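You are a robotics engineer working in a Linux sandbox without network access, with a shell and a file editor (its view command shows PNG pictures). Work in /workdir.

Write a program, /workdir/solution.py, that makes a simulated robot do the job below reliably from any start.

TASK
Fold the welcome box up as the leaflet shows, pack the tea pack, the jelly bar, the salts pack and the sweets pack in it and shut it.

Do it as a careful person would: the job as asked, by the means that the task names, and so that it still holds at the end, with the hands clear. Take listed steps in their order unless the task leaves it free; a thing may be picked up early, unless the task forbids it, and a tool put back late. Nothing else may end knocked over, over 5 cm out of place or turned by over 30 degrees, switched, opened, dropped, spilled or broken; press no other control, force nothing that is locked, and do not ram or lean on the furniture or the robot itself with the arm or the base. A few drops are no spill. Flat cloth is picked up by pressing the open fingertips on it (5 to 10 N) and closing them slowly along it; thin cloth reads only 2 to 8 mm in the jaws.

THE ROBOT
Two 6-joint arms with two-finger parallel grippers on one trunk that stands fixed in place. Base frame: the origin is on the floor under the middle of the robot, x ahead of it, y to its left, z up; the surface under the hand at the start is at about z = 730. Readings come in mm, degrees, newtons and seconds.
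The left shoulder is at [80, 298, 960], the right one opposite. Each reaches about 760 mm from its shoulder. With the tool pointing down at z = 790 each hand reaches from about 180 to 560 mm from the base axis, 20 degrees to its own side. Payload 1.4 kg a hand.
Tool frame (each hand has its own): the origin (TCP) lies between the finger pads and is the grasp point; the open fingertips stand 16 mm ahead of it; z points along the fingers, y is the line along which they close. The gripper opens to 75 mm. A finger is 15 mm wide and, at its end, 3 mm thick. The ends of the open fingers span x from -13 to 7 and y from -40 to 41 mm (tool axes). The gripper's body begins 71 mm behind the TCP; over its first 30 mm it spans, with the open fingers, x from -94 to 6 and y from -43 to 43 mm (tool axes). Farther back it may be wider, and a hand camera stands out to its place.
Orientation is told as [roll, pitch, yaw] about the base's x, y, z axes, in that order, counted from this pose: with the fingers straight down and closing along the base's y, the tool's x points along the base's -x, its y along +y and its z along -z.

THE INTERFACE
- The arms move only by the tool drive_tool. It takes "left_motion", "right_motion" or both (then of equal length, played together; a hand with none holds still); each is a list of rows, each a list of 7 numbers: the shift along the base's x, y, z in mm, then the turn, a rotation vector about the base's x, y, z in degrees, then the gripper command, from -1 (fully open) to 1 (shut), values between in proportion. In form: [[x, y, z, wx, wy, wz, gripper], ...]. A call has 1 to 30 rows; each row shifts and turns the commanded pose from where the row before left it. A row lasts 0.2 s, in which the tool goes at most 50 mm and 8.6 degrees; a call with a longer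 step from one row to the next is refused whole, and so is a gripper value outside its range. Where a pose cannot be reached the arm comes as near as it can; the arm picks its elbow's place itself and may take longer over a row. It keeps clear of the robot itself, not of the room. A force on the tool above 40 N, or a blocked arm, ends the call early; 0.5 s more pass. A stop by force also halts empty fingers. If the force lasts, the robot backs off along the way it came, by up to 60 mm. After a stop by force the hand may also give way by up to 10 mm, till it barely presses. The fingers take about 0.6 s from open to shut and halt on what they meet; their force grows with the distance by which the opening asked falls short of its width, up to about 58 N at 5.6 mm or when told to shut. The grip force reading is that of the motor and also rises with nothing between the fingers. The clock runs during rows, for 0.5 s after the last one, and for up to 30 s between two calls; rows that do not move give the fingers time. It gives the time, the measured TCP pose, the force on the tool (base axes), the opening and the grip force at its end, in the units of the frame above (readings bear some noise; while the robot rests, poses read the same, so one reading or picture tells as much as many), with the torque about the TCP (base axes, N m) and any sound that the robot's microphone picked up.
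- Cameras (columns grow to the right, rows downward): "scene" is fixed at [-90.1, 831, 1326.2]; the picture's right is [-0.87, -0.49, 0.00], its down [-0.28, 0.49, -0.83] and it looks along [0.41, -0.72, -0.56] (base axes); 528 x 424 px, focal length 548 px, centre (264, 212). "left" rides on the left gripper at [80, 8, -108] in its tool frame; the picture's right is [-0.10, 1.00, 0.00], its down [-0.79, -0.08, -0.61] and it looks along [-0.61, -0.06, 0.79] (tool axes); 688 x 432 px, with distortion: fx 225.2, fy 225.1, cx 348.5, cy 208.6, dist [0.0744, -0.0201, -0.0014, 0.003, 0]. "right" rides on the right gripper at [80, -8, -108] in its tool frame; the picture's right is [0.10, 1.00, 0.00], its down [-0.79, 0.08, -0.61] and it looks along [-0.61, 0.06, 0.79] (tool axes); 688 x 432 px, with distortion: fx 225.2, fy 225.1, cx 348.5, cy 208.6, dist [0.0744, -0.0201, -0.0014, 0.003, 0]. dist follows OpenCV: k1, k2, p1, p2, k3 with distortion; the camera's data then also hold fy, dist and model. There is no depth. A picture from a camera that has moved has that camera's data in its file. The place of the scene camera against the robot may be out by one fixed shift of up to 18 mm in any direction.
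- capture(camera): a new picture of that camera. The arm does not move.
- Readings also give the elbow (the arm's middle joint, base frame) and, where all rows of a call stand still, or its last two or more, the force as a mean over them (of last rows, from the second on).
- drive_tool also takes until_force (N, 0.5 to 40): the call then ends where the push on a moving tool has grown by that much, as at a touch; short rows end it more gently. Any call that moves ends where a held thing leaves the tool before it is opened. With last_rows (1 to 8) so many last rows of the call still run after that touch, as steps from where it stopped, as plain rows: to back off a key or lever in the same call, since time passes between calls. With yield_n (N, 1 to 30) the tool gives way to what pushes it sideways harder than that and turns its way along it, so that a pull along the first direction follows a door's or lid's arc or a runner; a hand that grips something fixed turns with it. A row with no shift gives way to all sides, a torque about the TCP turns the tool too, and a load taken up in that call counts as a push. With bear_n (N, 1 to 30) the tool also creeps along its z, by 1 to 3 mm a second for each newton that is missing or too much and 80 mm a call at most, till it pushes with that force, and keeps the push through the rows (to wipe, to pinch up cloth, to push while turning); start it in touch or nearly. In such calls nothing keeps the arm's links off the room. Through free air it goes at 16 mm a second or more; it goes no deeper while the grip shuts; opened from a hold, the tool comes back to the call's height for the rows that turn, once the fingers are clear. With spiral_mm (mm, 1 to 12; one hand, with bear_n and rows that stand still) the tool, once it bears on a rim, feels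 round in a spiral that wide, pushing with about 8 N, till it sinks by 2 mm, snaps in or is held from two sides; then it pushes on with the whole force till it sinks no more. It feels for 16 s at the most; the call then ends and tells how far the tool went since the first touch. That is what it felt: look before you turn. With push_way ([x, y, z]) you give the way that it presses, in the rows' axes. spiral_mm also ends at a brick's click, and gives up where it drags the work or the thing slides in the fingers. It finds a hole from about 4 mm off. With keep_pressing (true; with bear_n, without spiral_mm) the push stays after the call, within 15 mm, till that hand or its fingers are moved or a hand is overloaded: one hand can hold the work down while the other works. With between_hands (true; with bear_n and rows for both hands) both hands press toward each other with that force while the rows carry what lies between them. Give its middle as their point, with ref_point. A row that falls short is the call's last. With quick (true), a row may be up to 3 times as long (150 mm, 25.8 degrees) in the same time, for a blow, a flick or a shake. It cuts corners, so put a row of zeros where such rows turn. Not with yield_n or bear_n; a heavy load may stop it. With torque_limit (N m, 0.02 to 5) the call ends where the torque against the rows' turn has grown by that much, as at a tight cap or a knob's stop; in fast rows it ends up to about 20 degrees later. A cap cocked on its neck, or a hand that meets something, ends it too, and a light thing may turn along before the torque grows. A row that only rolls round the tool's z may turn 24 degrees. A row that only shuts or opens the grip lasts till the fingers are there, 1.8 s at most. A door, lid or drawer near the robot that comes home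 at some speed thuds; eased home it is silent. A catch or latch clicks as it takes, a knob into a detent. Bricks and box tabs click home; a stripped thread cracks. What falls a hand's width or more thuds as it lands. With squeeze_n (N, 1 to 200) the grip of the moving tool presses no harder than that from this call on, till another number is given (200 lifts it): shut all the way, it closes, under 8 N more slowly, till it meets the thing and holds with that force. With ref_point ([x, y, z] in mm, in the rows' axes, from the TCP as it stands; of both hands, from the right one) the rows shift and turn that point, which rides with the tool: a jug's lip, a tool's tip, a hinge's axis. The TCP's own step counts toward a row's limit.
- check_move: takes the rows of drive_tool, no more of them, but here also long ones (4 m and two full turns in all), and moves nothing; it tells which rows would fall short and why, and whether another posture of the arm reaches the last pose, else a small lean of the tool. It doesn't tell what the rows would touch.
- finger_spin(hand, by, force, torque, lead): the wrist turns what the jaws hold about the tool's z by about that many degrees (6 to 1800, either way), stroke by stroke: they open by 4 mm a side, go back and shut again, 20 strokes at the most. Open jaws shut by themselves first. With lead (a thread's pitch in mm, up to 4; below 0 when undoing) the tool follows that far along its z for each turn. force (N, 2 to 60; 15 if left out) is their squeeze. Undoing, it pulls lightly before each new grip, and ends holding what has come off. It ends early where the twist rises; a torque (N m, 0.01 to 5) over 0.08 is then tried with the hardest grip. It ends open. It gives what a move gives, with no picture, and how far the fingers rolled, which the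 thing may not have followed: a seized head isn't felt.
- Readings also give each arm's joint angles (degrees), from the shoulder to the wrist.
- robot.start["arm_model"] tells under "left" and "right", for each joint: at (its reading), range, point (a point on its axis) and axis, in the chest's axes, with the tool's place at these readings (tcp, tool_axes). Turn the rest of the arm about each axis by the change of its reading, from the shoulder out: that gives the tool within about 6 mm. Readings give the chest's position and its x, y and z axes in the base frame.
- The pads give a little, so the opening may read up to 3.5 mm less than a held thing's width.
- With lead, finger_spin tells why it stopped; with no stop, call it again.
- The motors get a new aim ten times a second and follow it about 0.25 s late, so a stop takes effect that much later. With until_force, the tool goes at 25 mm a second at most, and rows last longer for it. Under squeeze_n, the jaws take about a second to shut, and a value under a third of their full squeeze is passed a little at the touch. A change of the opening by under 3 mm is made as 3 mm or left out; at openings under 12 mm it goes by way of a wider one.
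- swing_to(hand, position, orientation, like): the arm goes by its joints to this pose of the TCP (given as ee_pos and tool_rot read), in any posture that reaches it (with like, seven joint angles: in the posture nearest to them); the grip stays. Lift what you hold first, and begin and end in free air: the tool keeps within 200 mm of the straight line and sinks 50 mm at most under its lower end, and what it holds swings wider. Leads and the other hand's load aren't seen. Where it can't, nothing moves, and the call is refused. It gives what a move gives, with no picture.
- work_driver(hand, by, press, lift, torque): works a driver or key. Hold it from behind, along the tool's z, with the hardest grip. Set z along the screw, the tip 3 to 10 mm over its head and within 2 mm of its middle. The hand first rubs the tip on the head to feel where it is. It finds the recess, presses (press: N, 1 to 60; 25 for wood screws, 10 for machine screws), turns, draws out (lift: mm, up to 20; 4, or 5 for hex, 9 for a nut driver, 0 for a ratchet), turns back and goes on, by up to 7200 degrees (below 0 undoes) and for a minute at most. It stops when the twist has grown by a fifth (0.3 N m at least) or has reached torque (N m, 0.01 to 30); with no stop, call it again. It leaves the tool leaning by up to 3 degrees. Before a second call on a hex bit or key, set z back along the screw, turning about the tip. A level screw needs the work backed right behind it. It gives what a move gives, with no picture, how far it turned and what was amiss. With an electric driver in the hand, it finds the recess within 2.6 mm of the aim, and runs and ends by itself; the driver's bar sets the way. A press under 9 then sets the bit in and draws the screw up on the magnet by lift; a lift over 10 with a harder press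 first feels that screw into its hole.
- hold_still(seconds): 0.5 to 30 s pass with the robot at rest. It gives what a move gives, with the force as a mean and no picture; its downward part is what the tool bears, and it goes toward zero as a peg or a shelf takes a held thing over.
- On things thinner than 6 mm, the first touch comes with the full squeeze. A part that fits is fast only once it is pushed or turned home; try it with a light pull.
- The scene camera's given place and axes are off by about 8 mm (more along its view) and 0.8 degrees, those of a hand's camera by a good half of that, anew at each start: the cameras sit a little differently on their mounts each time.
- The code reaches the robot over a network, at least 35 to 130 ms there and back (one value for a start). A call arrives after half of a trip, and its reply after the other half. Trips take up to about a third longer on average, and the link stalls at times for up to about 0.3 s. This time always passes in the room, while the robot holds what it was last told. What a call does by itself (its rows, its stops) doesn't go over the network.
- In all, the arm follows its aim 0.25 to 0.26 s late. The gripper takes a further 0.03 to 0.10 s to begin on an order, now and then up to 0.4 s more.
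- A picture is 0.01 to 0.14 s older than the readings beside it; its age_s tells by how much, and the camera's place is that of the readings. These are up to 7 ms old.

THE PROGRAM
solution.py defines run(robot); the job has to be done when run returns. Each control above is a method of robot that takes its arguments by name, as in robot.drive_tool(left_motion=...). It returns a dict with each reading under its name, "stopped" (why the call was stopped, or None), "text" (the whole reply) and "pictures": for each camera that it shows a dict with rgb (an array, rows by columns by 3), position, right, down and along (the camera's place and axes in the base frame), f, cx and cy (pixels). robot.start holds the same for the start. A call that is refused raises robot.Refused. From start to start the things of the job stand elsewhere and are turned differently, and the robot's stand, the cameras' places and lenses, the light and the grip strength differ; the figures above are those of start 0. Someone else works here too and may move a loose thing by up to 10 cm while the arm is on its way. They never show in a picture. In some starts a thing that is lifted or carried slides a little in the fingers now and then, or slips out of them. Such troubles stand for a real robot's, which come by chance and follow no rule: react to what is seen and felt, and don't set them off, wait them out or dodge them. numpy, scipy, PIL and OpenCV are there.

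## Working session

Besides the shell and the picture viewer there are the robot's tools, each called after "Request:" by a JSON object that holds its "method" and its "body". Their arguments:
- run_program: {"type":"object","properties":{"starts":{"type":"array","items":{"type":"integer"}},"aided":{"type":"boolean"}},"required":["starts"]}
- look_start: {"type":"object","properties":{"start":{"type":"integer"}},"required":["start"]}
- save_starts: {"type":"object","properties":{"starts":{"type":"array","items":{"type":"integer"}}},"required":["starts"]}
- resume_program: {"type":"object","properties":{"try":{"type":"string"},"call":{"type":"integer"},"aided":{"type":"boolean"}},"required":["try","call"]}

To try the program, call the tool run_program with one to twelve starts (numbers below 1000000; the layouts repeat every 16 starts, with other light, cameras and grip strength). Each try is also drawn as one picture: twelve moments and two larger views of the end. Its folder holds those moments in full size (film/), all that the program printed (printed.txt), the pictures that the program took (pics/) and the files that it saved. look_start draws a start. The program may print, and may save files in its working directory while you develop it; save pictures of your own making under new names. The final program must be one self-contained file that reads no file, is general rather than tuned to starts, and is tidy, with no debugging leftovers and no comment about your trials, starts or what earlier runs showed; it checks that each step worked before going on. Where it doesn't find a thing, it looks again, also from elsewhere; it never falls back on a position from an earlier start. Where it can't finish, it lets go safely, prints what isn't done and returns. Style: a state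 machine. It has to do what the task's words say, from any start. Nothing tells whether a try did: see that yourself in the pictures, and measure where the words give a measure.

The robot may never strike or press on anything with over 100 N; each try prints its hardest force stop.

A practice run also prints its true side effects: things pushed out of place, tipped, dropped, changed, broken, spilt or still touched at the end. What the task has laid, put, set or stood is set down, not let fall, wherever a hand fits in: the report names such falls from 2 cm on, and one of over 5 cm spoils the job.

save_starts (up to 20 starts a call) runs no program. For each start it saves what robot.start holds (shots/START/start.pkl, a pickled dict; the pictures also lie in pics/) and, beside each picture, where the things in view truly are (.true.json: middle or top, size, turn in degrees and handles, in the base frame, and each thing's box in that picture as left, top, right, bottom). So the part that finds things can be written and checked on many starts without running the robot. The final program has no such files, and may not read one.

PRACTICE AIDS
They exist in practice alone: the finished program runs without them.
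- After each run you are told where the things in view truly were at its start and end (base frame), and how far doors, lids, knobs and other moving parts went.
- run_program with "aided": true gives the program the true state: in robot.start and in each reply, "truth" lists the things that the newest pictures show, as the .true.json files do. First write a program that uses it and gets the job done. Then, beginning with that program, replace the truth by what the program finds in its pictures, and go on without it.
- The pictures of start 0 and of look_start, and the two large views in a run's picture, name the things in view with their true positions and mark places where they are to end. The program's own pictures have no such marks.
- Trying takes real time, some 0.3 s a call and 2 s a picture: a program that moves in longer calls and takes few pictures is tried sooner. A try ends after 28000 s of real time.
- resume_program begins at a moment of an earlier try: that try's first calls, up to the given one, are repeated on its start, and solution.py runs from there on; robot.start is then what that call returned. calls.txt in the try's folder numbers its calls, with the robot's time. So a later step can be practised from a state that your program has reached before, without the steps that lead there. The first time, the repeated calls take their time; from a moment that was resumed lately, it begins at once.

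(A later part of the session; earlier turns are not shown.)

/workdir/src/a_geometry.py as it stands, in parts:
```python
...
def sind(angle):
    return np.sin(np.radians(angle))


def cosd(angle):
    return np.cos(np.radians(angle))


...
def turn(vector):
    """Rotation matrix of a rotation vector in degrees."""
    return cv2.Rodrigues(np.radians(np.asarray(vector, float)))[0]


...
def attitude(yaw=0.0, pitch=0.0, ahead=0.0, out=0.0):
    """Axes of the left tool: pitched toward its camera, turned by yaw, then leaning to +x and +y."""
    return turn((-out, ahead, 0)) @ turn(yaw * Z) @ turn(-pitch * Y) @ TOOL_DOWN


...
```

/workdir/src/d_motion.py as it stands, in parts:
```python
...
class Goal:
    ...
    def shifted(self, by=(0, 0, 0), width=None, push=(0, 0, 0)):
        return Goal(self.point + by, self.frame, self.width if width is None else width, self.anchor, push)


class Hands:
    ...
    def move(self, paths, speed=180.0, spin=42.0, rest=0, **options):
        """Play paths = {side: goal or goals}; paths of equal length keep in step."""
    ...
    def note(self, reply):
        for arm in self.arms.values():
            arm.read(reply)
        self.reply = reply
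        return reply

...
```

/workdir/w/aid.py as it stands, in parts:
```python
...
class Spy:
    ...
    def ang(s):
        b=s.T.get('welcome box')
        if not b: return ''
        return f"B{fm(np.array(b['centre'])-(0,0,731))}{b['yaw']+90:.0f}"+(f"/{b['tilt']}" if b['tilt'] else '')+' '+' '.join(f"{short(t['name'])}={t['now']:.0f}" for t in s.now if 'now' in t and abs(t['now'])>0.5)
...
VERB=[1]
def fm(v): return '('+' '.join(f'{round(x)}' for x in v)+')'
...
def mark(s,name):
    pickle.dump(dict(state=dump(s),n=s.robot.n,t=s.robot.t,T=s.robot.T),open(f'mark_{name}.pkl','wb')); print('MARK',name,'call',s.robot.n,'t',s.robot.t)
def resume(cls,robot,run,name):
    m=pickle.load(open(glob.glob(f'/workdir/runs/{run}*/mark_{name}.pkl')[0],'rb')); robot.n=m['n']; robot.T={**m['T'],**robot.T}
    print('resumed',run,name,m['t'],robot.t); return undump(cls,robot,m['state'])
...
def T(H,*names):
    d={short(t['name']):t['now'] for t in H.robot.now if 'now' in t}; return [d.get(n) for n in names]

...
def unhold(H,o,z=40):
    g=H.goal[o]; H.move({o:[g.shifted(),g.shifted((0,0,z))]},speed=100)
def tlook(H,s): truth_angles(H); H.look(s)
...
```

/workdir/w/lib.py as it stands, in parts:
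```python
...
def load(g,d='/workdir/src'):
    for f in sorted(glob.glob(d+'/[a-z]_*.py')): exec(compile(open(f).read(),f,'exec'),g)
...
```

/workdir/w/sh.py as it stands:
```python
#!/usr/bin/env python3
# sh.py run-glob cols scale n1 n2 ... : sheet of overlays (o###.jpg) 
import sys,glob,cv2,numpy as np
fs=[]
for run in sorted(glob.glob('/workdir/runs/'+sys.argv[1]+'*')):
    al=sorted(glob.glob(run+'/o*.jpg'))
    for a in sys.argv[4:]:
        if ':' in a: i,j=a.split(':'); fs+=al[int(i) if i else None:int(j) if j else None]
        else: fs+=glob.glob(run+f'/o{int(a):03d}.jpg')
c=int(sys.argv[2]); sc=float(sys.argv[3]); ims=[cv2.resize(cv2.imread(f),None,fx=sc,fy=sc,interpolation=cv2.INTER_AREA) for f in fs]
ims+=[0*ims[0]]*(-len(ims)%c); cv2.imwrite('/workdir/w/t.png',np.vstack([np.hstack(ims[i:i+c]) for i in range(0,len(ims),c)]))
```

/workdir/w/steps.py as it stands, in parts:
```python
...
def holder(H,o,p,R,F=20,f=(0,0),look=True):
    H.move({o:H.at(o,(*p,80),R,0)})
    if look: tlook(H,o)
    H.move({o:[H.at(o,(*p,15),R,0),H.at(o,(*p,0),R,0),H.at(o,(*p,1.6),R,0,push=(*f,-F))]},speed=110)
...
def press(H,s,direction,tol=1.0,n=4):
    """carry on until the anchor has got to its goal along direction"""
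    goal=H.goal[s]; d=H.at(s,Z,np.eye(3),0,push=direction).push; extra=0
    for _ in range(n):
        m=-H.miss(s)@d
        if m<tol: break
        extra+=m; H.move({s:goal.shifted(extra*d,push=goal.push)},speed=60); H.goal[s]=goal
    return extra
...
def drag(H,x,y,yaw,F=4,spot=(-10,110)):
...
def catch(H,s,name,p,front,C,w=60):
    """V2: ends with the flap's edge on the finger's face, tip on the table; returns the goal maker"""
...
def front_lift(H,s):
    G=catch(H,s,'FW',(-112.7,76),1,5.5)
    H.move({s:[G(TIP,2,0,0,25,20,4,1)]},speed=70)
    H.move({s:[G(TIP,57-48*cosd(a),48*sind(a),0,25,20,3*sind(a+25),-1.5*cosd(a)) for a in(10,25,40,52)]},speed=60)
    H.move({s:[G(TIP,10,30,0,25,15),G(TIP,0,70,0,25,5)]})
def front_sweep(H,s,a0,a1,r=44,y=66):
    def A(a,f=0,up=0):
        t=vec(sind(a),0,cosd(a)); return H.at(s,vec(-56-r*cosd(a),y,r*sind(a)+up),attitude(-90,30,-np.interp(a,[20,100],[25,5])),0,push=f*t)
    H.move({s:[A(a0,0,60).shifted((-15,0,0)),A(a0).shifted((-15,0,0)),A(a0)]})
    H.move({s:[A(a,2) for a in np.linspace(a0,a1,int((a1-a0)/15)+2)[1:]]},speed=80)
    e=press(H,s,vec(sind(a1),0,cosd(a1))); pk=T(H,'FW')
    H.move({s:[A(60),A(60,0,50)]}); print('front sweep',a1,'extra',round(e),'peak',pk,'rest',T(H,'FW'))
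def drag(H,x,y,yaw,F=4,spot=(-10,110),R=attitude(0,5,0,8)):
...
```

```bash
cd /workdir; cat runs/025_*/out.txt
```

```text
resumed 023_start13 flat 34.3 34.7
28 r(86 152 31) e(-1 -2 1) F(-1 1 0) w60.0 B(327 -2 0)-1 
29  look r 101/160 d (-1 -1 0) P (324 -3 731 0)  | B(327 -2 0)-1 
30 r(87 137 9) e(0 3 -1) F(1 -5 -1) w60.5 B(327 -2 0)-1 RBE=7
31 r(73 137 1) e(1 4 1) F(-1 -4 2) w60.5 B(327 -2 0)-1 RBE=6
catch RBE 6.2 5.3
32 r(76 116 1) e(4 -3 1) F(-1 -1 1) w60.0 B(327 -2 0)-1 RBE=19
33 r(71 102 9) e(-1 8 6) F(0 2 2) w1.2 B(327 -2 0)-1 RBE=36
34 r(61 102 17) e(-1 5 -1) F(1 2 -3) w1.2 B(327 -2 0)-1 RBE=37 BW=40
35 r(50 145 43) e(-2 1 -1) F(-2 0 0) w20.2 B(327 -2 0)-1 BW=13 RBE=17 LID=-1
36  look r 164/221 d (2 1 1) P (325 0 731 0) BW~12 RBE~17 | B(327 -2 0)-1 BW=13 RBE=17 LID=-1
 !!  stopped in row 7 (left hand): the force on the tool passed its limit at 40 N (the readings are from after the stop); the commanded pose is now the measured one  off [85, 40]
45 r(179 121 30) e(0 0 0) F(-1 -1 1) B(336 5 8)6/9 RLW=1 RBE=17 BW=12
back sweep 100 extra 0 peak [12.1, None] rest [12.1, None]
back sweep 108 extra 0 peak [None, None] rest [12.1, None]
MARK back call 54 t 81.3
 !!   row 4 (row 4: the arm would meet the robot's body; short by 18.0 mm and 0.0 degrees) off [53, 37]
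58 l(-32 129 64) e(0 0 0) F(0 0 0) | r(-25 124 27) e(0 1 26) F(0 0 1) B(337 5 12)6/12 
 !!   row 2 (row 2: the arm would meet the robot's body; short by 9.0 mm and 0.0 degrees) off [71, 52]
61 l(-87 134 65) e(0 0 0) F(-1 -1 0) | r(-61 124 29) e(-36 1 28) F(0 0 0) B(337 5 12)6/12 RBE=17
 !!   row 3 (row 3: the arm would meet the robot's body; short by 8.0 mm and 1.0 degrees) off [105, 87]
64 l(-24 122 7) e(1 -3 -103) F(-1 0 5) | r(-64 127 51) e(0 0 0) F(0 1 0) w59.5 B(342 2 0)6 LWT=1
MARK slid call 66 t 94.2
B(342 2 0)6 LWT=1
 !!  stopped in row 5 (left hand): the force on the tool passed its limit at 40 N (the readings are from after the stop); the commanded pose is now the measured one  off [196, 2]
74 l(50 7 3) e(0 0 0) F(1 -1 0) B(384 -99 3)2/4 LWT=1 LFE=1 BW=10
75 r(-122 59 30) e(1 2 0) F(0 0 1) w59.5 B(384 -99 3)2/4 LWT=1 LFE=1 BW=10
76  look r 0/174 d (0 0 0) P (344 1 731 7) BW~10 LID~-2 RBE~16 | B(384 -99 3)2/4 LWT=1 LFE=1 BW=10
 !!   row 6 (row 6: the arm would meet the other arm; short by 9.0 mm and 2.0 degrees) off [0, 54]
79 r(-93 77 21) e(0 0 0) F(0 0 -1) w59.5 B(384 -99 3)2/4 LWT=1 LFE=1 BW=10
80 r(-69 67 10) e(42 14 10) F(0 0 0) w59.5 B(386 -99 2)2/2 LWT=1 LFE=1 BW=10
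catch FW 0.3 0.4
81 r(-84 70 10) e(25 9 10) F(1 0 0) w59.5 B(386 -99 3)2/3 LWT=1 LFE=1 BW=10
82 r(-62 69 49) e(23 10 11) F(1 0 1) w59.5 B(386 -99 3)2/3 LWT=1 LFE=1 BW=10
83 r(-115 77 70) e(-2 -1 0) F(-1 -1 0) w59.5 B(386 -99 3)2/3 LWT=1 LFE=1 BW=10 LID=-1
84  look r 8/228 d (7 4 6) P (344 1 731 7) BW~9 LID~-2 RBE~16 | B(386 -99 3)2/3 LWT=1 LFE=1 BW=10 LID=-1
 !!   row 3 (row 3: the arm would meet the robot's body; short by 9.0 mm and 5.0 degrees) off [0, 63]
87 r(-112 78 92) e(0 0 0) F(0 0 0) B(386 -99 3)2/4 LWT=1 LFE=1 BW=10 LID=-1
front sweep 100 extra 0 peak [0.4] rest [0.4]
front sweep 108 extra 0 peak [0.4] rest [0.4]
MARK front call 96 t 131.2
```

```bash
cd /workdir; ls runs/025_start13/film runs/025_start13/o*; sed -n 10,26p runs/025_start13/calls.txt; python w/sh.py 025_start13 2 0.9 36 39
```

```text
runs/025_start13/o026.jpg
runs/025_start13/o029.jpg
runs/025_start13/o036.jpg
runs/025_start13/o039.jpg
runs/025_start13/o048.jpg
runs/025_start13/o052.jpg
runs/025_start13/o054.jpg
runs/025_start13/o065.jpg
runs/025_start13/o066.jpg
runs/025_start13/o069.jpg
runs/025_start13/o076.jpg
runs/025_start13/o084.jpg
runs/025_start13/o090.jpg
runs/025_start13/o094.jpg
runs/025_start13/o096.jpg
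runs/025_start13/out.txt

runs/025_start13/film:
00_0s.png
01_10s.png
02_21s.png
03_33s.png
04_45s.png
05_57s.png
06_68s.png
07_80s.png
08_92s.png
09_105s.png
10_117s.png
11_131s.png
10 10.4 s drive_tool
11 12.4 s drive_tool
12 13.3 s drive_tool
13 15.6 s drive_tool
14 18.3 s drive_tool
15 21.1 s drive_tool
16 22.0 s drive_tool
17 24.4 s drive_tool
18 27.5 s drive_tool
19 30.9 s drive_tool
20 32.6 s drive_tool
21 34.3 s drive_tool
22 34.4 s capture
23 34.7 s capture
24 36.3 s drive_tool
25 37.5 s drive_tool
26 37.7 s capture
```

View /workdir/w/t.png

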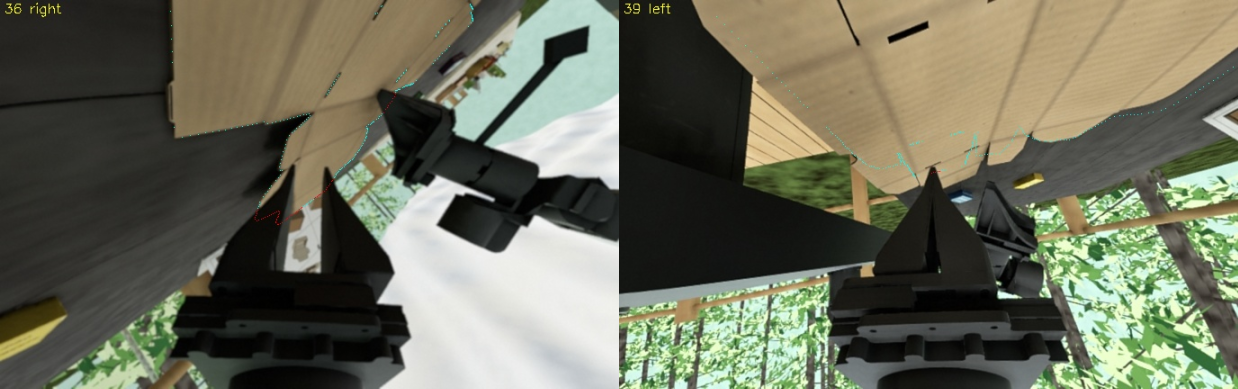

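```bash
cd /workdir; cat >> w/steps.py <<'EOF'
def back_lift(H,s,lam=59):
    G=catch(H,s,'RBE',(72,140.5),0,5)
    H.move({s:[G(TIP,3,0,0,15,30,3,1.5),G(TIP,15,0,0,5,lam,2,1.5),G(TIP,26,0,0,0,lam,1,1.5)]},speed=70)
    H.move({s:[G(TIP,28,5,0,0,lam,.5,1,w) for w in(45,30,15,0)]},speed=25,rest=2)
    def A(a,w=0,back=0):
        Q=turn(-a*Y); R=Q@attitude(0,-a/4,0,lam); return H.at(s,vec(56,0,.8)+Q@vec(16,108,8)-back*R[:,2],R,w,0 if w else 1)
    H.move({s:[A(a) for a in(0,15,30,44)]},speed=60); pk=T(H,'BW','RBE')
    H.move({s:[A(44,20),A(34,20,50)]}); print('back lift',pk,T(H,'BW','RBE'))
def back_sweep(H,s,a0,a1,r=119,wait=0):
    def A(a,y=72,f=0): 
        t=vec(-sind(a),0,cosd(a)); return H.at(s,vec(56+r*cosd(a),y,r*sind(a)),turn(-max(0,a-15)*.6*Y)@attitude(0,5,0,62),60,1,push=f*t)
    H.move({s:[A(a0,150)]}); H.move({s:[A(a0,100),A(a0+6,72)]},speed=70)
    H.move({s:[A(a,f=.8) for a in np.linspace(a0+6,a1,int((a1-a0)/15)+2)[1:]]},speed=120)
    e=press(H,s,vec(-sind(a1),0,cosd(a1)))
    if wait: H.robot.hold_still(seconds=wait)
    pk=T(H,'BW','LID')
    H.move({s:[A(a1-32),A(a1-32,160)]}); print('back sweep',a1,'extra',round(e),'peak',pk,'rest',H.robot.ang())
EOF
cat > solution.py <<'EOF'
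import sys; sys.path.insert(0,'/workdir/w')
from steps import *
@main
def run(robot,st):
    H=resume(Hands,robot,'023_start13','flat'); VERB[0]=0
    s,o=RIGHT,LEFT
    H.move({s:H.at(s,(60,190,80),attitude(0,10),60)}); holder(H,o,(-26,35),attitude(-90,25,-8,10),22,(0,1.5))
    back_lift(H,s); tlook(H,s); VERB[0]=1
    back_sweep(H,s,6,100); tlook(H,s); VERB[0]=0
    back_sweep(H,s,68,100,wait=5); tlook(H,s)
    back_sweep(H,s,68,110); tlook(H,s)
    unhold(H,o); tlook(H,o); mark(H,'back')
    H.move({s:H.at(s,(-20,170,100),attitude(0,10,0,15),0) for s in SIDES})
    drag(H,375,0,0,spot=(-25,165),R=attitude(0,0,0,15)); mark(H,'slid'); print(H.robot.ang())
    H.move({s:H.at(s,(-90,150,80),attitude(-45,10),60)})
    holder(H,o,(0,50),attitude(-90,38,0,0),22,(-1.5,0)); VERB[0]=1
    front_lift(H,s); tlook(H,s); VERB[0]=0
    front_sweep(H,s,15,100); tlook(H,s)
    front_sweep(H,s,65,108); tlook(H,s)
    unhold(H,o); tlook(H,o); mark(H,'front')
EOF
```

```text
(no output)
```

Request:
{"method": "resume_program", "body": {"try": "023_start13", "call": 23, "aided": true}}

```text
start 13: the program ran to its end; ended at 136 s after 67 calls; force stops 0; side effects: none; picture: runs/026_start13/film.png
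truly, at the start (base frame, mm): welcome box middle [361.0, -5.0, 731.0], turned -91.0 degrees; tea pack middle [442.0, 287.0, 738.0], turned -10.0 degrees; welcome box inside top [365.0, -6.0, 732.0], turned -91.0 degrees; jelly bar middle [342.0, 247.0, 738.0], turned -78.0 degrees; salts pack middle [350.0, -344.0, 738.0], turned 119.0 degrees; sweets pack middle [513.0, -325.0, 738.0], turned 50.0 degrees; welcome box right wall top middle [358.0, -158.0, 731.0], turned to 0.0 degrees (shut 90.0, open 0.0); welcome box right outer wall middle [359.0, -127.0, 731.0], turned to -0.0 degrees (shut 90.0, open 0.0); welcome box right inner wall middle [358.0, -189.0, 731.0], turned to 0.0 degrees (shut 90.0, open 0.0); welcome box right back ear middle [442.0, -122.0, 731.0], turned to 0.0 degrees (shut 90.0, open 0.0); welcome box right front ear middle [276.0, -120.0, 731.0], turned to -0.0 degrees (shut 90.0, open 0.0); welcome box left front ear middle [280.0, 111.0, 731.0], turned to -0.0 degrees (shut 90.0, open 0.0); welcome box left outer wall middle [363.0, 116.0, 731.0], turned to -0.0 degrees (shut 90.0, open 0.0); welcome box left wall top middle [363.0, 147.0, 731.0], turned to 0.0 degrees (shut 90.0, open 0.0); welcome box left inner wall middle [364.0, 178.0, 731.0], turned to 0.0 degrees (shut 90.0, open 0.0); welcome box back wall middle [445.0, -7.0, 731.0], turned to -0.0 degrees (shut 90.0, open 0.0)
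truly, at the end (base frame, mm): welcome box middle [372.0, -8.0, 731.0], turned -92.0 degrees; tea pack middle [453.0, 377.0, 738.0], turned -11.0 degrees; welcome box inside top [376.0, -8.0, 732.0], turned -92.0 degrees; jelly bar middle [342.0, 379.0, 738.0], turned -78.0 degrees; sweets pack middle [513.0, -325.0, 738.0], turned 50.0 degrees; welcome box left outer wall middle [377.0, 114.0, 731.0], turned to 0.4 degrees (shut 90.0, open 0.0); welcome box back wall middle [449.0, -11.0, 750.0], turned to 42.6 degrees (shut 90.0, open 0.0); welcome box left back ear middle [453.0, 104.0, 749.0], turned to 0.0 degrees (shut 90.0, open 0.0); welcome box right front ear middle [284.0, -120.0, 731.0], turned to 0.0 degrees (shut 90.0, open 0.0); welcome box left wall top middle [378.0, 145.0, 731.0], turned to -0.0 degrees (shut 90.0, open 0.0); welcome box front wall middle [288.0, -4.0, 731.0], turned to 0.2 degrees (shut 90.0, open 0.0); welcome box left front ear middle [294.0, 111.0, 731.0], turned to 0.1 degrees (shut 90.0, open 0.0); welcome box right outer wall middle [367.0, -130.0, 731.0], turned to 0.2 degrees (shut 90.0, open 0.0); welcome box left inner wall middle [380.0, 175.0, 732.0], turned to 0.0 degrees (shut 90.0, open 0.0); welcome box lid middle [510.0, -14.0, 806.0], turned to -0.5 degrees (shut 90.0, open 0.0); welcome box left lid wing middle [516.0, 92.0, 808.0], turned to 0.0 degrees (shut 90.0, open 0.0)
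truly, parts that move: welcome box right wall top turns from 90 (shut) to 0 (open) degrees: 0 at the start, -0.3 to 0.5 on the way, -0.1 at the end; welcome box right outer wall turns from 90 (shut) to 0 (open) degrees: -0 at the start, -0 to 0.3 on the way, 0.2 at the end; welcome box right inner wall turns from 90 (shut) to 0 (open) degrees: 0 at the start, 0 to 0.3 on the way, 0.1 at the end; welcome box right back ear turns from 90 (shut) to 0 (open) degrees: 0 at the start, 0 to 31.2 on the way, 13.5 at the end; welcome box right front ear turns from 90 (shut) to 0 (open) degrees: -0 at the start, -0 to -0 on the way, 0 at the end; welcome box left front ear turns from 90 (shut) to 0 (open) degrees: -0 at the start, -0 to 0.1 on the way, 0.1 at the end; welcome box left outer wall turns from 90 (shut) to 0 (open) degrees: -0 at the start, -0 to 0.4 on the way, 0.4 at the end; welcome box left wall top turns from 90 (shut) to 0 (open) degrees: 0 at the start, -0.3 to 0.2 on the way, -0 at the end
```

```bash
cd /workdir; cat runs/026_*/out.txt
```

```text
resumed 023_start13 flat 34.3 34.7
catch RBE 7.3 6.5
back lift [37.9, 31.2] [11.9, 14.1]
37 r(173 152 14) e(-1 -2 2) F(-2 1 0) w60.2 B(327 -2 0)-1 RBE=14 BW=12 LID=-1
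38 r(171 75 18) e(-1 -3 -6) F(0 0 -1) w60.2 B(327 -2 0)-1 RLW=6 LID=1 RBE=14 BW=19
39 r(45 77 120) e(10 -5 3) F(3 0 -1) w60.5 B(327 -2 0)-1 RLW=23 BW=97 TF=-7 RBE=14
40 r(42 78 121) e(17 -6 6) F(5 0 0) w60.5 B(327 -2 0)-1 RLW=25 BW=97 TF=-10 RBE=14
41 r(39 79 121) e(21 -7 7) F(4 -1 0) w60.5 B(326 -3 0)-1 RLW=25 BW=98 TF=-12 RBE=14
42 r(37 80 121) e(23 -8 8) F(5 -1 0) w60.7 B(325 -3 0)-2 RLW=25 BW=98 TF=-12 RBE=14
43 r(35 80 121) e(23 -8 8) F(5 -2 0) w60.7 B(325 -3 0)-2 RLW=25 BW=98 TF=-13 RBE=14
44 r(99 161 108) e(-2 -1 -2) F(1 0 -1) w60.2 B(325 -3 0)-2 RLW=11 BW=46 RBE=14
back sweep 100 extra 24 peak [98.1, 0.1] rest B(325 -3 0)-2 RLW=11 BW=46 RBE=14
45  look r 120/160 d (3 3 3) P (325 1 731 0) BW~47 RBE~14 RLW~11 | B(325 -3 0)-2 RLW=11 BW=46 RBE=14
back sweep 100 extra 0 peak [46.2, None] rest B(325 -3 0)-2 RLW=11 BW=46 RBE=14
back sweep 110 extra 0 peak [46.2, None] rest B(325 -3 0)-2 RLW=11 BW=46 RBE=14
MARK back call 58 t 91.6
MARK slid call 64 t 100.6
B(372 -8 0)-2 RBE=14
69 r(-123 61 30) e(-1 0 0) F(-1 -2 0) w60.0 B(372 -8 0)-2 BW=43
70  look r 79/145 d (2 -5 -1) P (372 -2 732 -1) BW~43 RBE~14 RLW~11 | B(372 -8 0)-2 BW=43
 !!   row 8 (row 8: the arm would meet the other arm; short by 9.0 mm and 2.0 degrees) off [105, 45]
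73 r(-89 82 5) e(0 0 0) F(0 -1 0) w60.0 B(372 -8 0)-2 BW=43
74 r(-73 67 8) e(40 8 8) F(0 0 0) w60.0 B(372 -8 0)-2 BW=43
catch FW 0.1 0.2
75 r(-88 72 9) e(23 4 9) F(1 0 0) w60.0 B(372 -8 0)-2 BW=43
76 r(-65 68 48) e(20 8 10) F(0 0 -1) w60.0 B(372 -8 0)-2 BW=43
77 r(-115 78 68) e(-3 -2 -2) F(-2 0 -1) w60.0 B(372 -8 0)-2 BW=43
78  look r 162/266 d (0 -1 0) P (371 -2 732 -1) BW~42 RBE~14 RLW~11 | B(372 -8 0)-2 BW=43
 !!   row 4 (row 4: the arm would meet the robot's body; short by 8.0 mm and 0.0 degrees) off [105, 42]
81 r(-120 76 68) e(0 0 0) F(0 0 1) B(372 -8 0)-2 BW=43
front sweep 100 extra 0 peak [0.2] rest [0.2]
front sweep 108 extra 0 peak [0.2] rest [0.2]
MARK front call 90 t 136.2
```

```bash
cd /workdir; cat > solution.py <<'EOF'
import sys; sys.path.insert(0,'/workdir/w')
from steps import *
@main
def run(robot,st):
    H=resume(Hands,robot,'023_start13','flat'); VERB[0]=0
    s,o=RIGHT,LEFT
    H.move({s:H.at(s,(60,190,80),attitude(0,10),60)}); holder(H,o,(-26,55),attitude(-90,35,-8,10),22,(0,1.5))
    G=catch(H,s,'RBE',(72,140.5),0,5)
    H.move({s:[G(TIP,3,0,0,15,30,3,1.5),G(TIP,12,4,0,10,35,2,0)]},speed=70)
    def A(a,w=0,f=0):
        return H.at(s,(78,90.5+40*cosd(a),40*sind(a)+2),attitude(0,12,0,np.interp(a,[20,90],[35,8])),w,1,push=f*vec(0,-sind(a),cosd(a)))
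    def series(a,t0):
        out=[]
        for dt in t0:
            if dt: H.robot.hold_still(seconds=dt)
            out.append(T(H,'RBE')[0])
        return out
    last=10
    for a,w,wait in ((45,60,0),(45,60,5),(70,60,0),(70,60,5),(70,60,25),(95,0,0),(95,0,5),(130,0,0),(130,0,5),(175,0,0),(175,0,5)):
        if w==0 and last<30 and H.arms[s].width>30:
            H.move({s:[A(10,60).shifted((0,-30,20)),A(10,0).shifted((0,-30,20))]})
        H.move({s:[A(x,w,.7) for x in np.linspace(last,a,5)]},speed=120)
        pk=series(a,(0,wait) if wait else (0,)); F=H.arms[s].force
        last=max(10,a*.3)
        H.move({s:[A(x,w) for x in np.linspace(a,last,4)[1:]]},speed=120)
        print(a,wait,'peak',pk,fm(F),'rest',series(a,(0,3)))
    print(series(0,(10,20)))
EOF
```

```text
(no output)
```

Request:
{"method": "resume_program", "body": {"try": "023_start13", "call": 23, "aided": true}}

```text
start 13: the program ran to its end; ended at 213 s after 51 calls; force stops 0; side effects: welcome box is still touched; picture: runs/027_start13/film.png
truly, at the start (base frame, mm): welcome box middle [361.0, -5.0, 731.0], turned -91.0 degrees; tea pack middle [442.0, 287.0, 738.0], turned -10.0 degrees; welcome box inside top [365.0, -6.0, 732.0], turned -91.0 degrees; jelly bar middle [342.0, 247.0, 738.0], turned -78.0 degrees; salts pack middle [350.0, -344.0, 738.0], turned 119.0 degrees; sweets pack middle [513.0, -325.0, 738.0], turned 50.0 degrees; welcome box right wall top middle [358.0, -158.0, 731.0], turned to 0.0 degrees (shut 90.0, open 0.0); welcome box right outer wall middle [359.0, -127.0, 731.0], turned to -0.0 degrees (shut 90.0, open 0.0); welcome box right inner wall middle [358.0, -189.0, 731.0], turned to 0.0 degrees (shut 90.0, open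 0.0); welcome box right back ear middle [442.0, -122.0, 731.0], turned to 0.0 degrees (shut 90.0, open 0.0); welcome box right front ear middle [276.0, -120.0, 731.0], turned to -0.0 degrees (shut 90.0, open 0.0); welcome box left front ear middle [280.0, 111.0, 731.0], turned to -0.0 degrees (shut 90.0, open 0.0); welcome box left outer wall middle [363.0, 116.0, 731.0], turned to -0.0 degrees (shut 90.0, open 0.0); welcome box left wall top middle [363.0, 147.0, 731.0], turned to 0.0 degrees (shut 90.0, open 0.0); welcome box left inner wall middle [364.0, 178.0, 731.0], turned to 0.0 degrees (shut 90.0, open 0.0); welcome box back wall middle [445.0, -7.0, 731.0], turned to -0.0 degrees (shut 90.0, open 0.0)
truly, at the end (base frame, mm): welcome box middle [328.0, -2.0, 731.0], turned -91.0 degrees; tea pack middle [453.0, 377.0, 738.0], turned -11.0 degrees; welcome box inside top [332.0, -2.0, 732.0], turned -91.0 degrees; jelly bar middle [342.0, 379.0, 738.0], turned -78.0 degrees; salts pack middle [350.0, -344.0, 738.0], turned 119.0 degrees; sweets pack middle [513.0, -325.0, 738.0], turned 50.0 degrees; welcome box right back ear middle [409.0, -89.0, 755.0], turned to 102.0 degrees (shut 90.0, open 0.0); welcome box left outer wall middle [329.0, 120.0, 731.0], turned to 0.1 degrees (shut 90.0, open 0.0); welcome box left front ear middle [246.0, 114.0, 731.0], turned to 0.1 degrees (shut 90.0, open 0.0); welcome box front wall middle [243.0, -1.0, 731.0], turned to 0.1 degrees (shut 90.0, open 0.0); welcome box right outer wall middle [326.0, -124.0, 731.0], turned to 0.0 degrees (shut 90.0, open 0.0); welcome box left wall top middle [330.0, 151.0, 731.0], turned to 0.1 degrees (shut 90.0, open 0.0); welcome box right wall top middle [326.0, -155.0,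 731.0], turned to 0.1 degrees (shut 90.0, open 0.0); welcome box right lid wing middle [496.0, -111.0, 731.0], turned to 0.0 degrees (shut 90.0, open 0.0); welcome box right inner wall middle [325.0, -185.0, 731.0], turned to -0.0 degrees (shut 90.0, open 0.0); welcome box left back ear middle [412.0, 112.0, 731.0], turned to 0.0 degrees (shut 90.0, open 0.0)
truly, parts that move: welcome box right wall top turns from 90 (shut) to 0 (open) degrees: 0 at the start, 0 to 0.1 on the way, 0.1 at the end; welcome box right outer wall turns from 90 (shut) to 0 (open) degrees: -0 at the start, -0 to 0.1 on the way, 0 at the end; welcome box right inner wall turns from 90 (shut) to 0 (open) degrees: 0 at the start, 0 to 0 on the way, -0 at the end; welcome box right back ear turns from 90 (shut) to 0 (open) degrees: 0 at the start, 0 to 172 on the way, 102 at the end; welcome box right front ear turns from 90 (shut) to 0 (open) degrees: -0 at the start, -0 to -0 on the way, 0 at the end; welcome box left front ear turns from 90 (shut) to 0 (open) degrees: -0 at the start, -0 to 0.1 on the way, 0.1 at the end; welcome box left outer wall turns from 90 (shut) to 0 (open) degrees: -0 at the start, -0 to 0.2 on the way, 0.1 at the end; welcome box left wall top turns from 90 (shut) to 0 (open) degrees: 0 at the start, 0 to 0.2 on the way, 0.1 at the end
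```

```bash
cd /workdir; cat runs/027_*/out.txt
```

```text
resumed 023_start13 flat 34.3 34.7
catch RBE 6.3 5.4
45 0 peak [47.1] (-1 -1 0) rest [26.2, 26.0]
45 5 peak [48.6, 49.1] (-2 -1 0) rest [27.8, 27.5]
70 0 peak [72.9] (-1 -1 0) rest [34.3, 34.3]
70 5 peak [73.0, 73.2] (-3 0 0) rest [40.9, 40.9]
70 25 peak [72.9, 73.4] (-1 -1 -1) rest [41.8, 41.8]
95 0 peak [98.2] (0 -1 1) rest [47.8, 47.8]
95 5 peak [97.9, 98.1] (0 -1 0) rest [55.9, 55.9]
130 0 peak [129.9] (0 -1 1) rest [64.8, 64.8]
130 5 peak [131.3, 131.4] (0 0 0) rest [76.4, 76.4]
175 0 peak [172.0] (-2 -1 4) rest [89.0, 88.9]
175 5 peak [172.0, 172.0] (-1 -1 1) rest [102.0, 102.0]
[102.0, 102.0]
```

```bash
cd /workdir; python - <<'EOF'
import pickle
d=pickle.load(open('shots/13/start.pkl','rb')); print(d['arm_model']['left']['range'])
EOF
cat >> w/steps.py <<'EOF'
def wait(H,t): H.note(H.robot.hold_still(seconds=t))
def back_sweep(H,s,a0,a1,r=105):
    def A(a,y=74,f=0): 
        t=vec(-sind(a),0,cosd(a)); return H.at(s,vec(56+r*cosd(a),y,r*sind(a)),turn(-max(0,a-15)*.5*Y)@attitude(0,5,0,62),60,1,push=f*t)
    H.move({s:[A(a0,150)]}); H.move({s:[A(a0,105),A(a0+8)]},speed=70)
    H.move({s:[A(a,f=1) for a in np.linspace(a0+8,a1,5)[1:]]},speed=90); wait(H,2)
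    pk=H.robot.ang()
    H.move({s:[A(a1*.7),A(a1*.42),A(a1*.42,160)]}); print('back sweep',a1,'peak',pk,'rest',H.robot.ang())
def back_over(H,s,a0,a1,r=46):
    def A(a,y=70,f=0):
        t=vec(-sind(a),0,cosd(a)); return H.at(s,vec(56+r*cosd(a),y,r*sind(a))-3*t,attitude(0,np.interp(a,[40,110],[-22,0]),0,np.interp(a,[90,140],[55,40])),0,push=f*t)
    H.move({s:[A(a0,150)]}); H.move({s:A(a0)},speed=90)
    for aa in np.array_split(np.linspace(a0,a1,10)[1:],3):
        H.move({s:[A(a,f=np.interp(a,[a0+10,100,150],[0,3,5.5])) for a in aa]},speed=40)
    wait(H,2); e=press(H,s,vec(-sind(a1),0,cosd(a1))); wait(H,2); pk=H.robot.ang()
    H.move({s:[A(a) for a in np.linspace(a1,a1*.45,4)]+[A(a1*.45,160)]}); print('back over',a1,'extra',round(e),'peak',pk,'rest',H.robot.ang())
EOF
cat > solution.py <<'EOF'
import sys; sys.path.insert(0,'/workdir/w')
from steps import *
@main
def run(robot,st):
    H=resume(Hands,robot,'023_start13','flat'); VERB[0]=0
    s,o=RIGHT,LEFT
    H.move({s:H.at(s,(60,190,80),attitude(0,10),60)}); holder(H,o,(-30,35),attitude(-90,25,-10,10),22,(0,1.5))
    back_lift(H,s); tlook(H,s)
    back_sweep(H,s,6,88); tlook(H,s); mark(H,'b1'); VERB[0]=1
    back_over(H,s,36,145); tlook(H,s)
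    unhold(H,o); tlook(H,o); mark(H,'back')
EOF
```

```text
[[-148.0, 173.0], [-88.0, 118.0], [0.0, 0.0], [2.0, 175.0], [-88.0, 88.0], [2.0, 178.0], [-118.0, 118.0]]
```

Request:
{"method": "resume_program", "body": {"try": "023_start13", "call": 23, "aided": true}}

```text
start 13: the program ran to its end; ended at 92 s after 34 calls; force stops 0; side effects: none; picture: runs/028_start13/film.png
truly, at the start (base frame, mm): welcome box middle [361.0, -5.0, 731.0], turned -91.0 degrees; tea pack middle [442.0, 287.0, 738.0], turned -10.0 degrees; welcome box inside top [365.0, -6.0, 732.0], turned -91.0 degrees; jelly bar middle [342.0, 247.0, 738.0], turned -78.0 degrees; salts pack middle [350.0, -344.0, 738.0], turned 119.0 degrees; sweets pack middle [513.0, -325.0, 738.0], turned 50.0 degrees; welcome box right wall top middle [358.0, -158.0, 731.0], turned to 0.0 degrees (shut 90.0, open 0.0); welcome box right outer wall middle [359.0, -127.0, 731.0], turned to -0.0 degrees (shut 90.0, open 0.0); welcome box right inner wall middle [358.0, -189.0, 731.0], turned to 0.0 degrees (shut 90.0, open 0.0); welcome box right back ear middle [442.0, -122.0, 731.0], turned to 0.0 degrees (shut 90.0, open 0.0); welcome box right front ear middle [276.0, -120.0, 731.0], turned to -0.0 degrees (shut 90.0, open 0.0); welcome box left front ear middle [280.0, 111.0, 731.0], turned to -0.0 degrees (shut 90.0, open 0.0); welcome box left outer wall middle [363.0, 116.0, 731.0], turned to -0.0 degrees (shut 90.0, open 0.0); welcome box left wall top middle [363.0, 147.0, 731.0], turned to 0.0 degrees (shut 90.0, open 0.0); welcome box left inner wall middle [364.0, 178.0, 731.0], turned to 0.0 degrees (shut 90.0, open 0.0); welcome box back wall middle [445.0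, -7.0, 731.0], turned to -0.0 degrees (shut 90.0, open 0.0)
truly, at the end (base frame, mm): welcome box middle [324.0, -3.0, 731.0], turned -93.0 degrees; tea pack middle [453.0, 377.0, 738.0], turned -11.0 degrees; welcome box inside top [328.0, -3.0, 732.0], turned -93.0 degrees; jelly bar middle [342.0, 379.0, 738.0], turned -78.0 degrees; salts pack middle [350.0, -344.0, 738.0], turned 119.0 degrees; sweets pack middle [513.0, -325.0, 738.0], turned 50.0 degrees; welcome box right back ear middle [387.0, -122.0, 755.0], turned to 10.4 degrees (shut 90.0, open 0.0); welcome box right lid wing middle [438.0, -114.0, 825.0], turned to 17.5 degrees (shut 90.0, open 0.0); welcome box front wall middle [240.0, 1.0, 731.0], turned to 0.2 degrees (shut 90.0, open 0.0); welcome box left outer wall middle [330.0, 119.0, 731.0], turned to 0.2 degrees (shut 90.0, open 0.0); welcome box left front ear middle [247.0, 116.0, 731.0], turned to 0.3 degrees (shut 90.0, open 0.0); welcome box right wall top middle [316.0, -156.0, 731.0], turned to 1.2 degrees (shut 90.0, open 0.0); welcome box right inner wall middle [315.0, -186.0, 732.0], turned to -0.0 degrees (shut 90.0, open 0.0); welcome box back wall middle [397.0, -7.0, 754.0], turned to 52.9 degrees (shut 90.0, open 0.0); welcome box right outer wall middle [318.0, -125.0, 731.0], turned to 0.0 degrees (shut 90.0, open 0.0); welcome box left wall top middle [331.0, 149.0, 731.0], turned to 0.2 degrees (shut 90.0, open 0.0)
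truly, parts that move: welcome box right wall top turns from 90 (shut) to 0 (open) degrees: 0 at the start, 0 to 2.5 on the way, 1.2 at the end; welcome box right outer wall turns from 90 (shut) to 0 (open) degrees: -0 at the start, -1.1 to 0.3 on the way, 0 at the end; welcome box right inner wall turns from 90 (shut) to 0 (open) degrees: 0 at the start, 0 to 0 on the way, -0 at the end; welcome box right back ear turns from 90 (shut) to 0 (open) degrees: 0 at the start, 0 to 31.2 on the way, 10.4 at the end; welcome box right front ear turns from 90 (shut) to 0 (open) degrees: -0 at the start, -0 to -0 on the way, 0 at the end; welcome box left front ear turns from 90 (shut) to 0 (open) degrees: -0 at the start, -0 to 0.3 on the way, 0.3 at the end; welcome box left outer wall turns from 90 (shut) to 0 (open) degrees: -0 at the start, -0 to 0.3 on the way, 0.2 at the end; welcome box left wall top turns from 90 (shut) to 0 (open) degrees: 0 at the start, 0 to 0.2 on the way, 0.2 at the end
```

```bash
cd /workdir; cat runs/028_*/out.txt
```

```text
resumed 023_start13 flat 34.3 34.7
catch RBE 6.2 6.2
back lift [38.2, 31.2] [12.0, 13.7]
back sweep 88 peak B(328 -2 0)0 RLW=18 LID=5 BW=88 RBE=14 rest B(328 -2 0)0 RLW=9 RBE=14 BW=40 LID=1
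MARK b1 call 42 t 68.1
43 r(95 149 26) e(0 1 1) F(-3 1 1) B(328 -2 0)0 RBE=14 RLW=9 BW=40
44 r(98 81 21) e(4 -11 -3) F(0 -5 -1) B(329 -1 0)0 RBE=24 RLW=40 BW=34 LID=-3
45 r(80 79 36) e(7 -9 -7) F(3 -4 0) B(329 -1 0)1 RBE=18 RLW=31 BW=62 LID=-7
46 r(52 71 44) e(8 -1 -1) F(5 0 0) B(329 -1 0)1 RBE=15 RLW=17 BW=98 RWT=1
47 r(50 70 31) e(30 0 3) F(6 0 4) B(329 -1 0)1 RBE=14 RLW=17 ROW=-1 BW=101 RWT=2 LID=-2
49 r(50 69 26) e(40 1 13) F(6 -3 9) B(329 -1 0)0 RBE=12 ROW=-1 RLW=17 BW=102 RWT=2 LID=-4
50 r(48 67 18) e(48 3 17) F(7 -3 9) B(329 -1 0)0 RBE=12 ROW=-1 BW=103 RLW=17 RWT=2 LID=-5
51 r(49 66 14) e(52 4 19) F(7 -3 10) B(329 -1 0)0 RBE=11 ROW=-1 BW=103 RLW=17 RWT=2 LID=-6
52 r(50 65 13) e(56 5 21) F(9 -3 11) B(329 -1 0)0 RBE=11 ROW=-1 BW=103 RLW=17 RWT=2 LID=-5
54 r(79 159 41) e(1 1 0) F(0 0 0) B(323 -3 0)-3 RBE=10 RLW=18 RWT=1 BW=53
back over 145 extra 46 peak B(329 -1 0)0 RBE=9 BW=104 RLW=17 RWT=2 LID=-6 rest B(323 -3 0)-3 RBE=10 RLW=18 RWT=1 BW=53
55  look r 147/270 d (6 1 2) P (323 -2 732 0) BW~55 RBE~11 RLW~19 | B(323 -3 0)-3 RBE=10 RLW=18 RWT=1 BW=53
56 l(-30 35 39) e(0 0 -2) F(0 1 -1) B(324 -3 0)-3 RBE=10 RLW=18 RWT=1 BW=53
57  look l 144/213 d (3 3 1) P (323 -2 732 0) BW~53 RBE~11 RLW~18 | B(324 -3 0)-3 RBE=10 RLW=18 RWT=1 BW=53
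MARK back call 57 t 92.2
```

```bash
cd /workdir; ls; ls src w runs; wc -l src/*.py w/*.py solution.py; cat solution.py
```

```text
pics
runs
shots
solution.py
src
start0
w
runs:
002_start0
003_start13
004_start8
005_start0
006_start0
007_start13
008_start13
009_start13
010_start13
011_start8
012_start13
012_start29
012_start45
013_start13
013_start29
013_start45
014_start13
014_start29
015_start13
015_start29
016_start13
016_start29
017_start13
017_start29
018_start13
018_start29
019_start13
019_start29
019_start45
020_start13
020_start29
020_start45
021_start13
021_start29
022_start13
022_start29
023_start13
023_start29
024_start13
024_start29
024_start45
025_start13
026_start13
027_start13
028_start13

src:
a_geometry.py
b_carton.py
c_vision.py
d_motion.py

w:
__pycache__
aid.py
cal.pkl
dev.py
fit3.pkl
geo.py
leaf.png
lib.py
scenes0.png
scenes1.png
sh.py
sheet.py
show.sh
steps.py
summ.py
t.png
t1.py
t10.py
t2.png
t2.py
t3.py
t4.py
t5.py
t6.py
t7.py
t8.py
t9.py
vis0.py
  106 src/a_geometry.py
  110 src/b_carton.py
  287 src/c_vision.py
  158 src/d_motion.py
   89 w/aid.py
  102 w/dev.py
   17 w/geo.py
   16 w/lib.py
   11 w/sh.py
   13 w/sheet.py
  156 w/steps.py
   10 w/summ.py
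   13 w/t1.py
   13 w/t10.py
   16 w/t2.py
   17 w/t3.py
   19 w/t4.py
   22 w/t5.py
   33 w/t6.py
   20 w/t7.py
   24 w/t8.py
   17 w/t9.py
   82 w/vis0.py
   11 solution.py
 1362 total
import sys; sys.path.insert(0,'/workdir/w')
from steps import *
@main
def run(robot,st):
    H=resume(Hands,robot,'023_start13','flat'); VERB[0]=0
    s,o=RIGHT,LEFT
    H.move({s:H.at(s,(60,190,80),attitude(0,10),60)}); holder(H,o,(-30,35),attitude(-90,25,-10,10),22,(0,1.5))
    back_lift(H,s); tlook(H,s)
    back_sweep(H,s,6,88); tlook(H,s); mark(H,'b1'); VERB[0]=1
    back_over(H,s,36,145); tlook(H,s)
    unhold(H,o); tlook(H,o); mark(H,'back')
```

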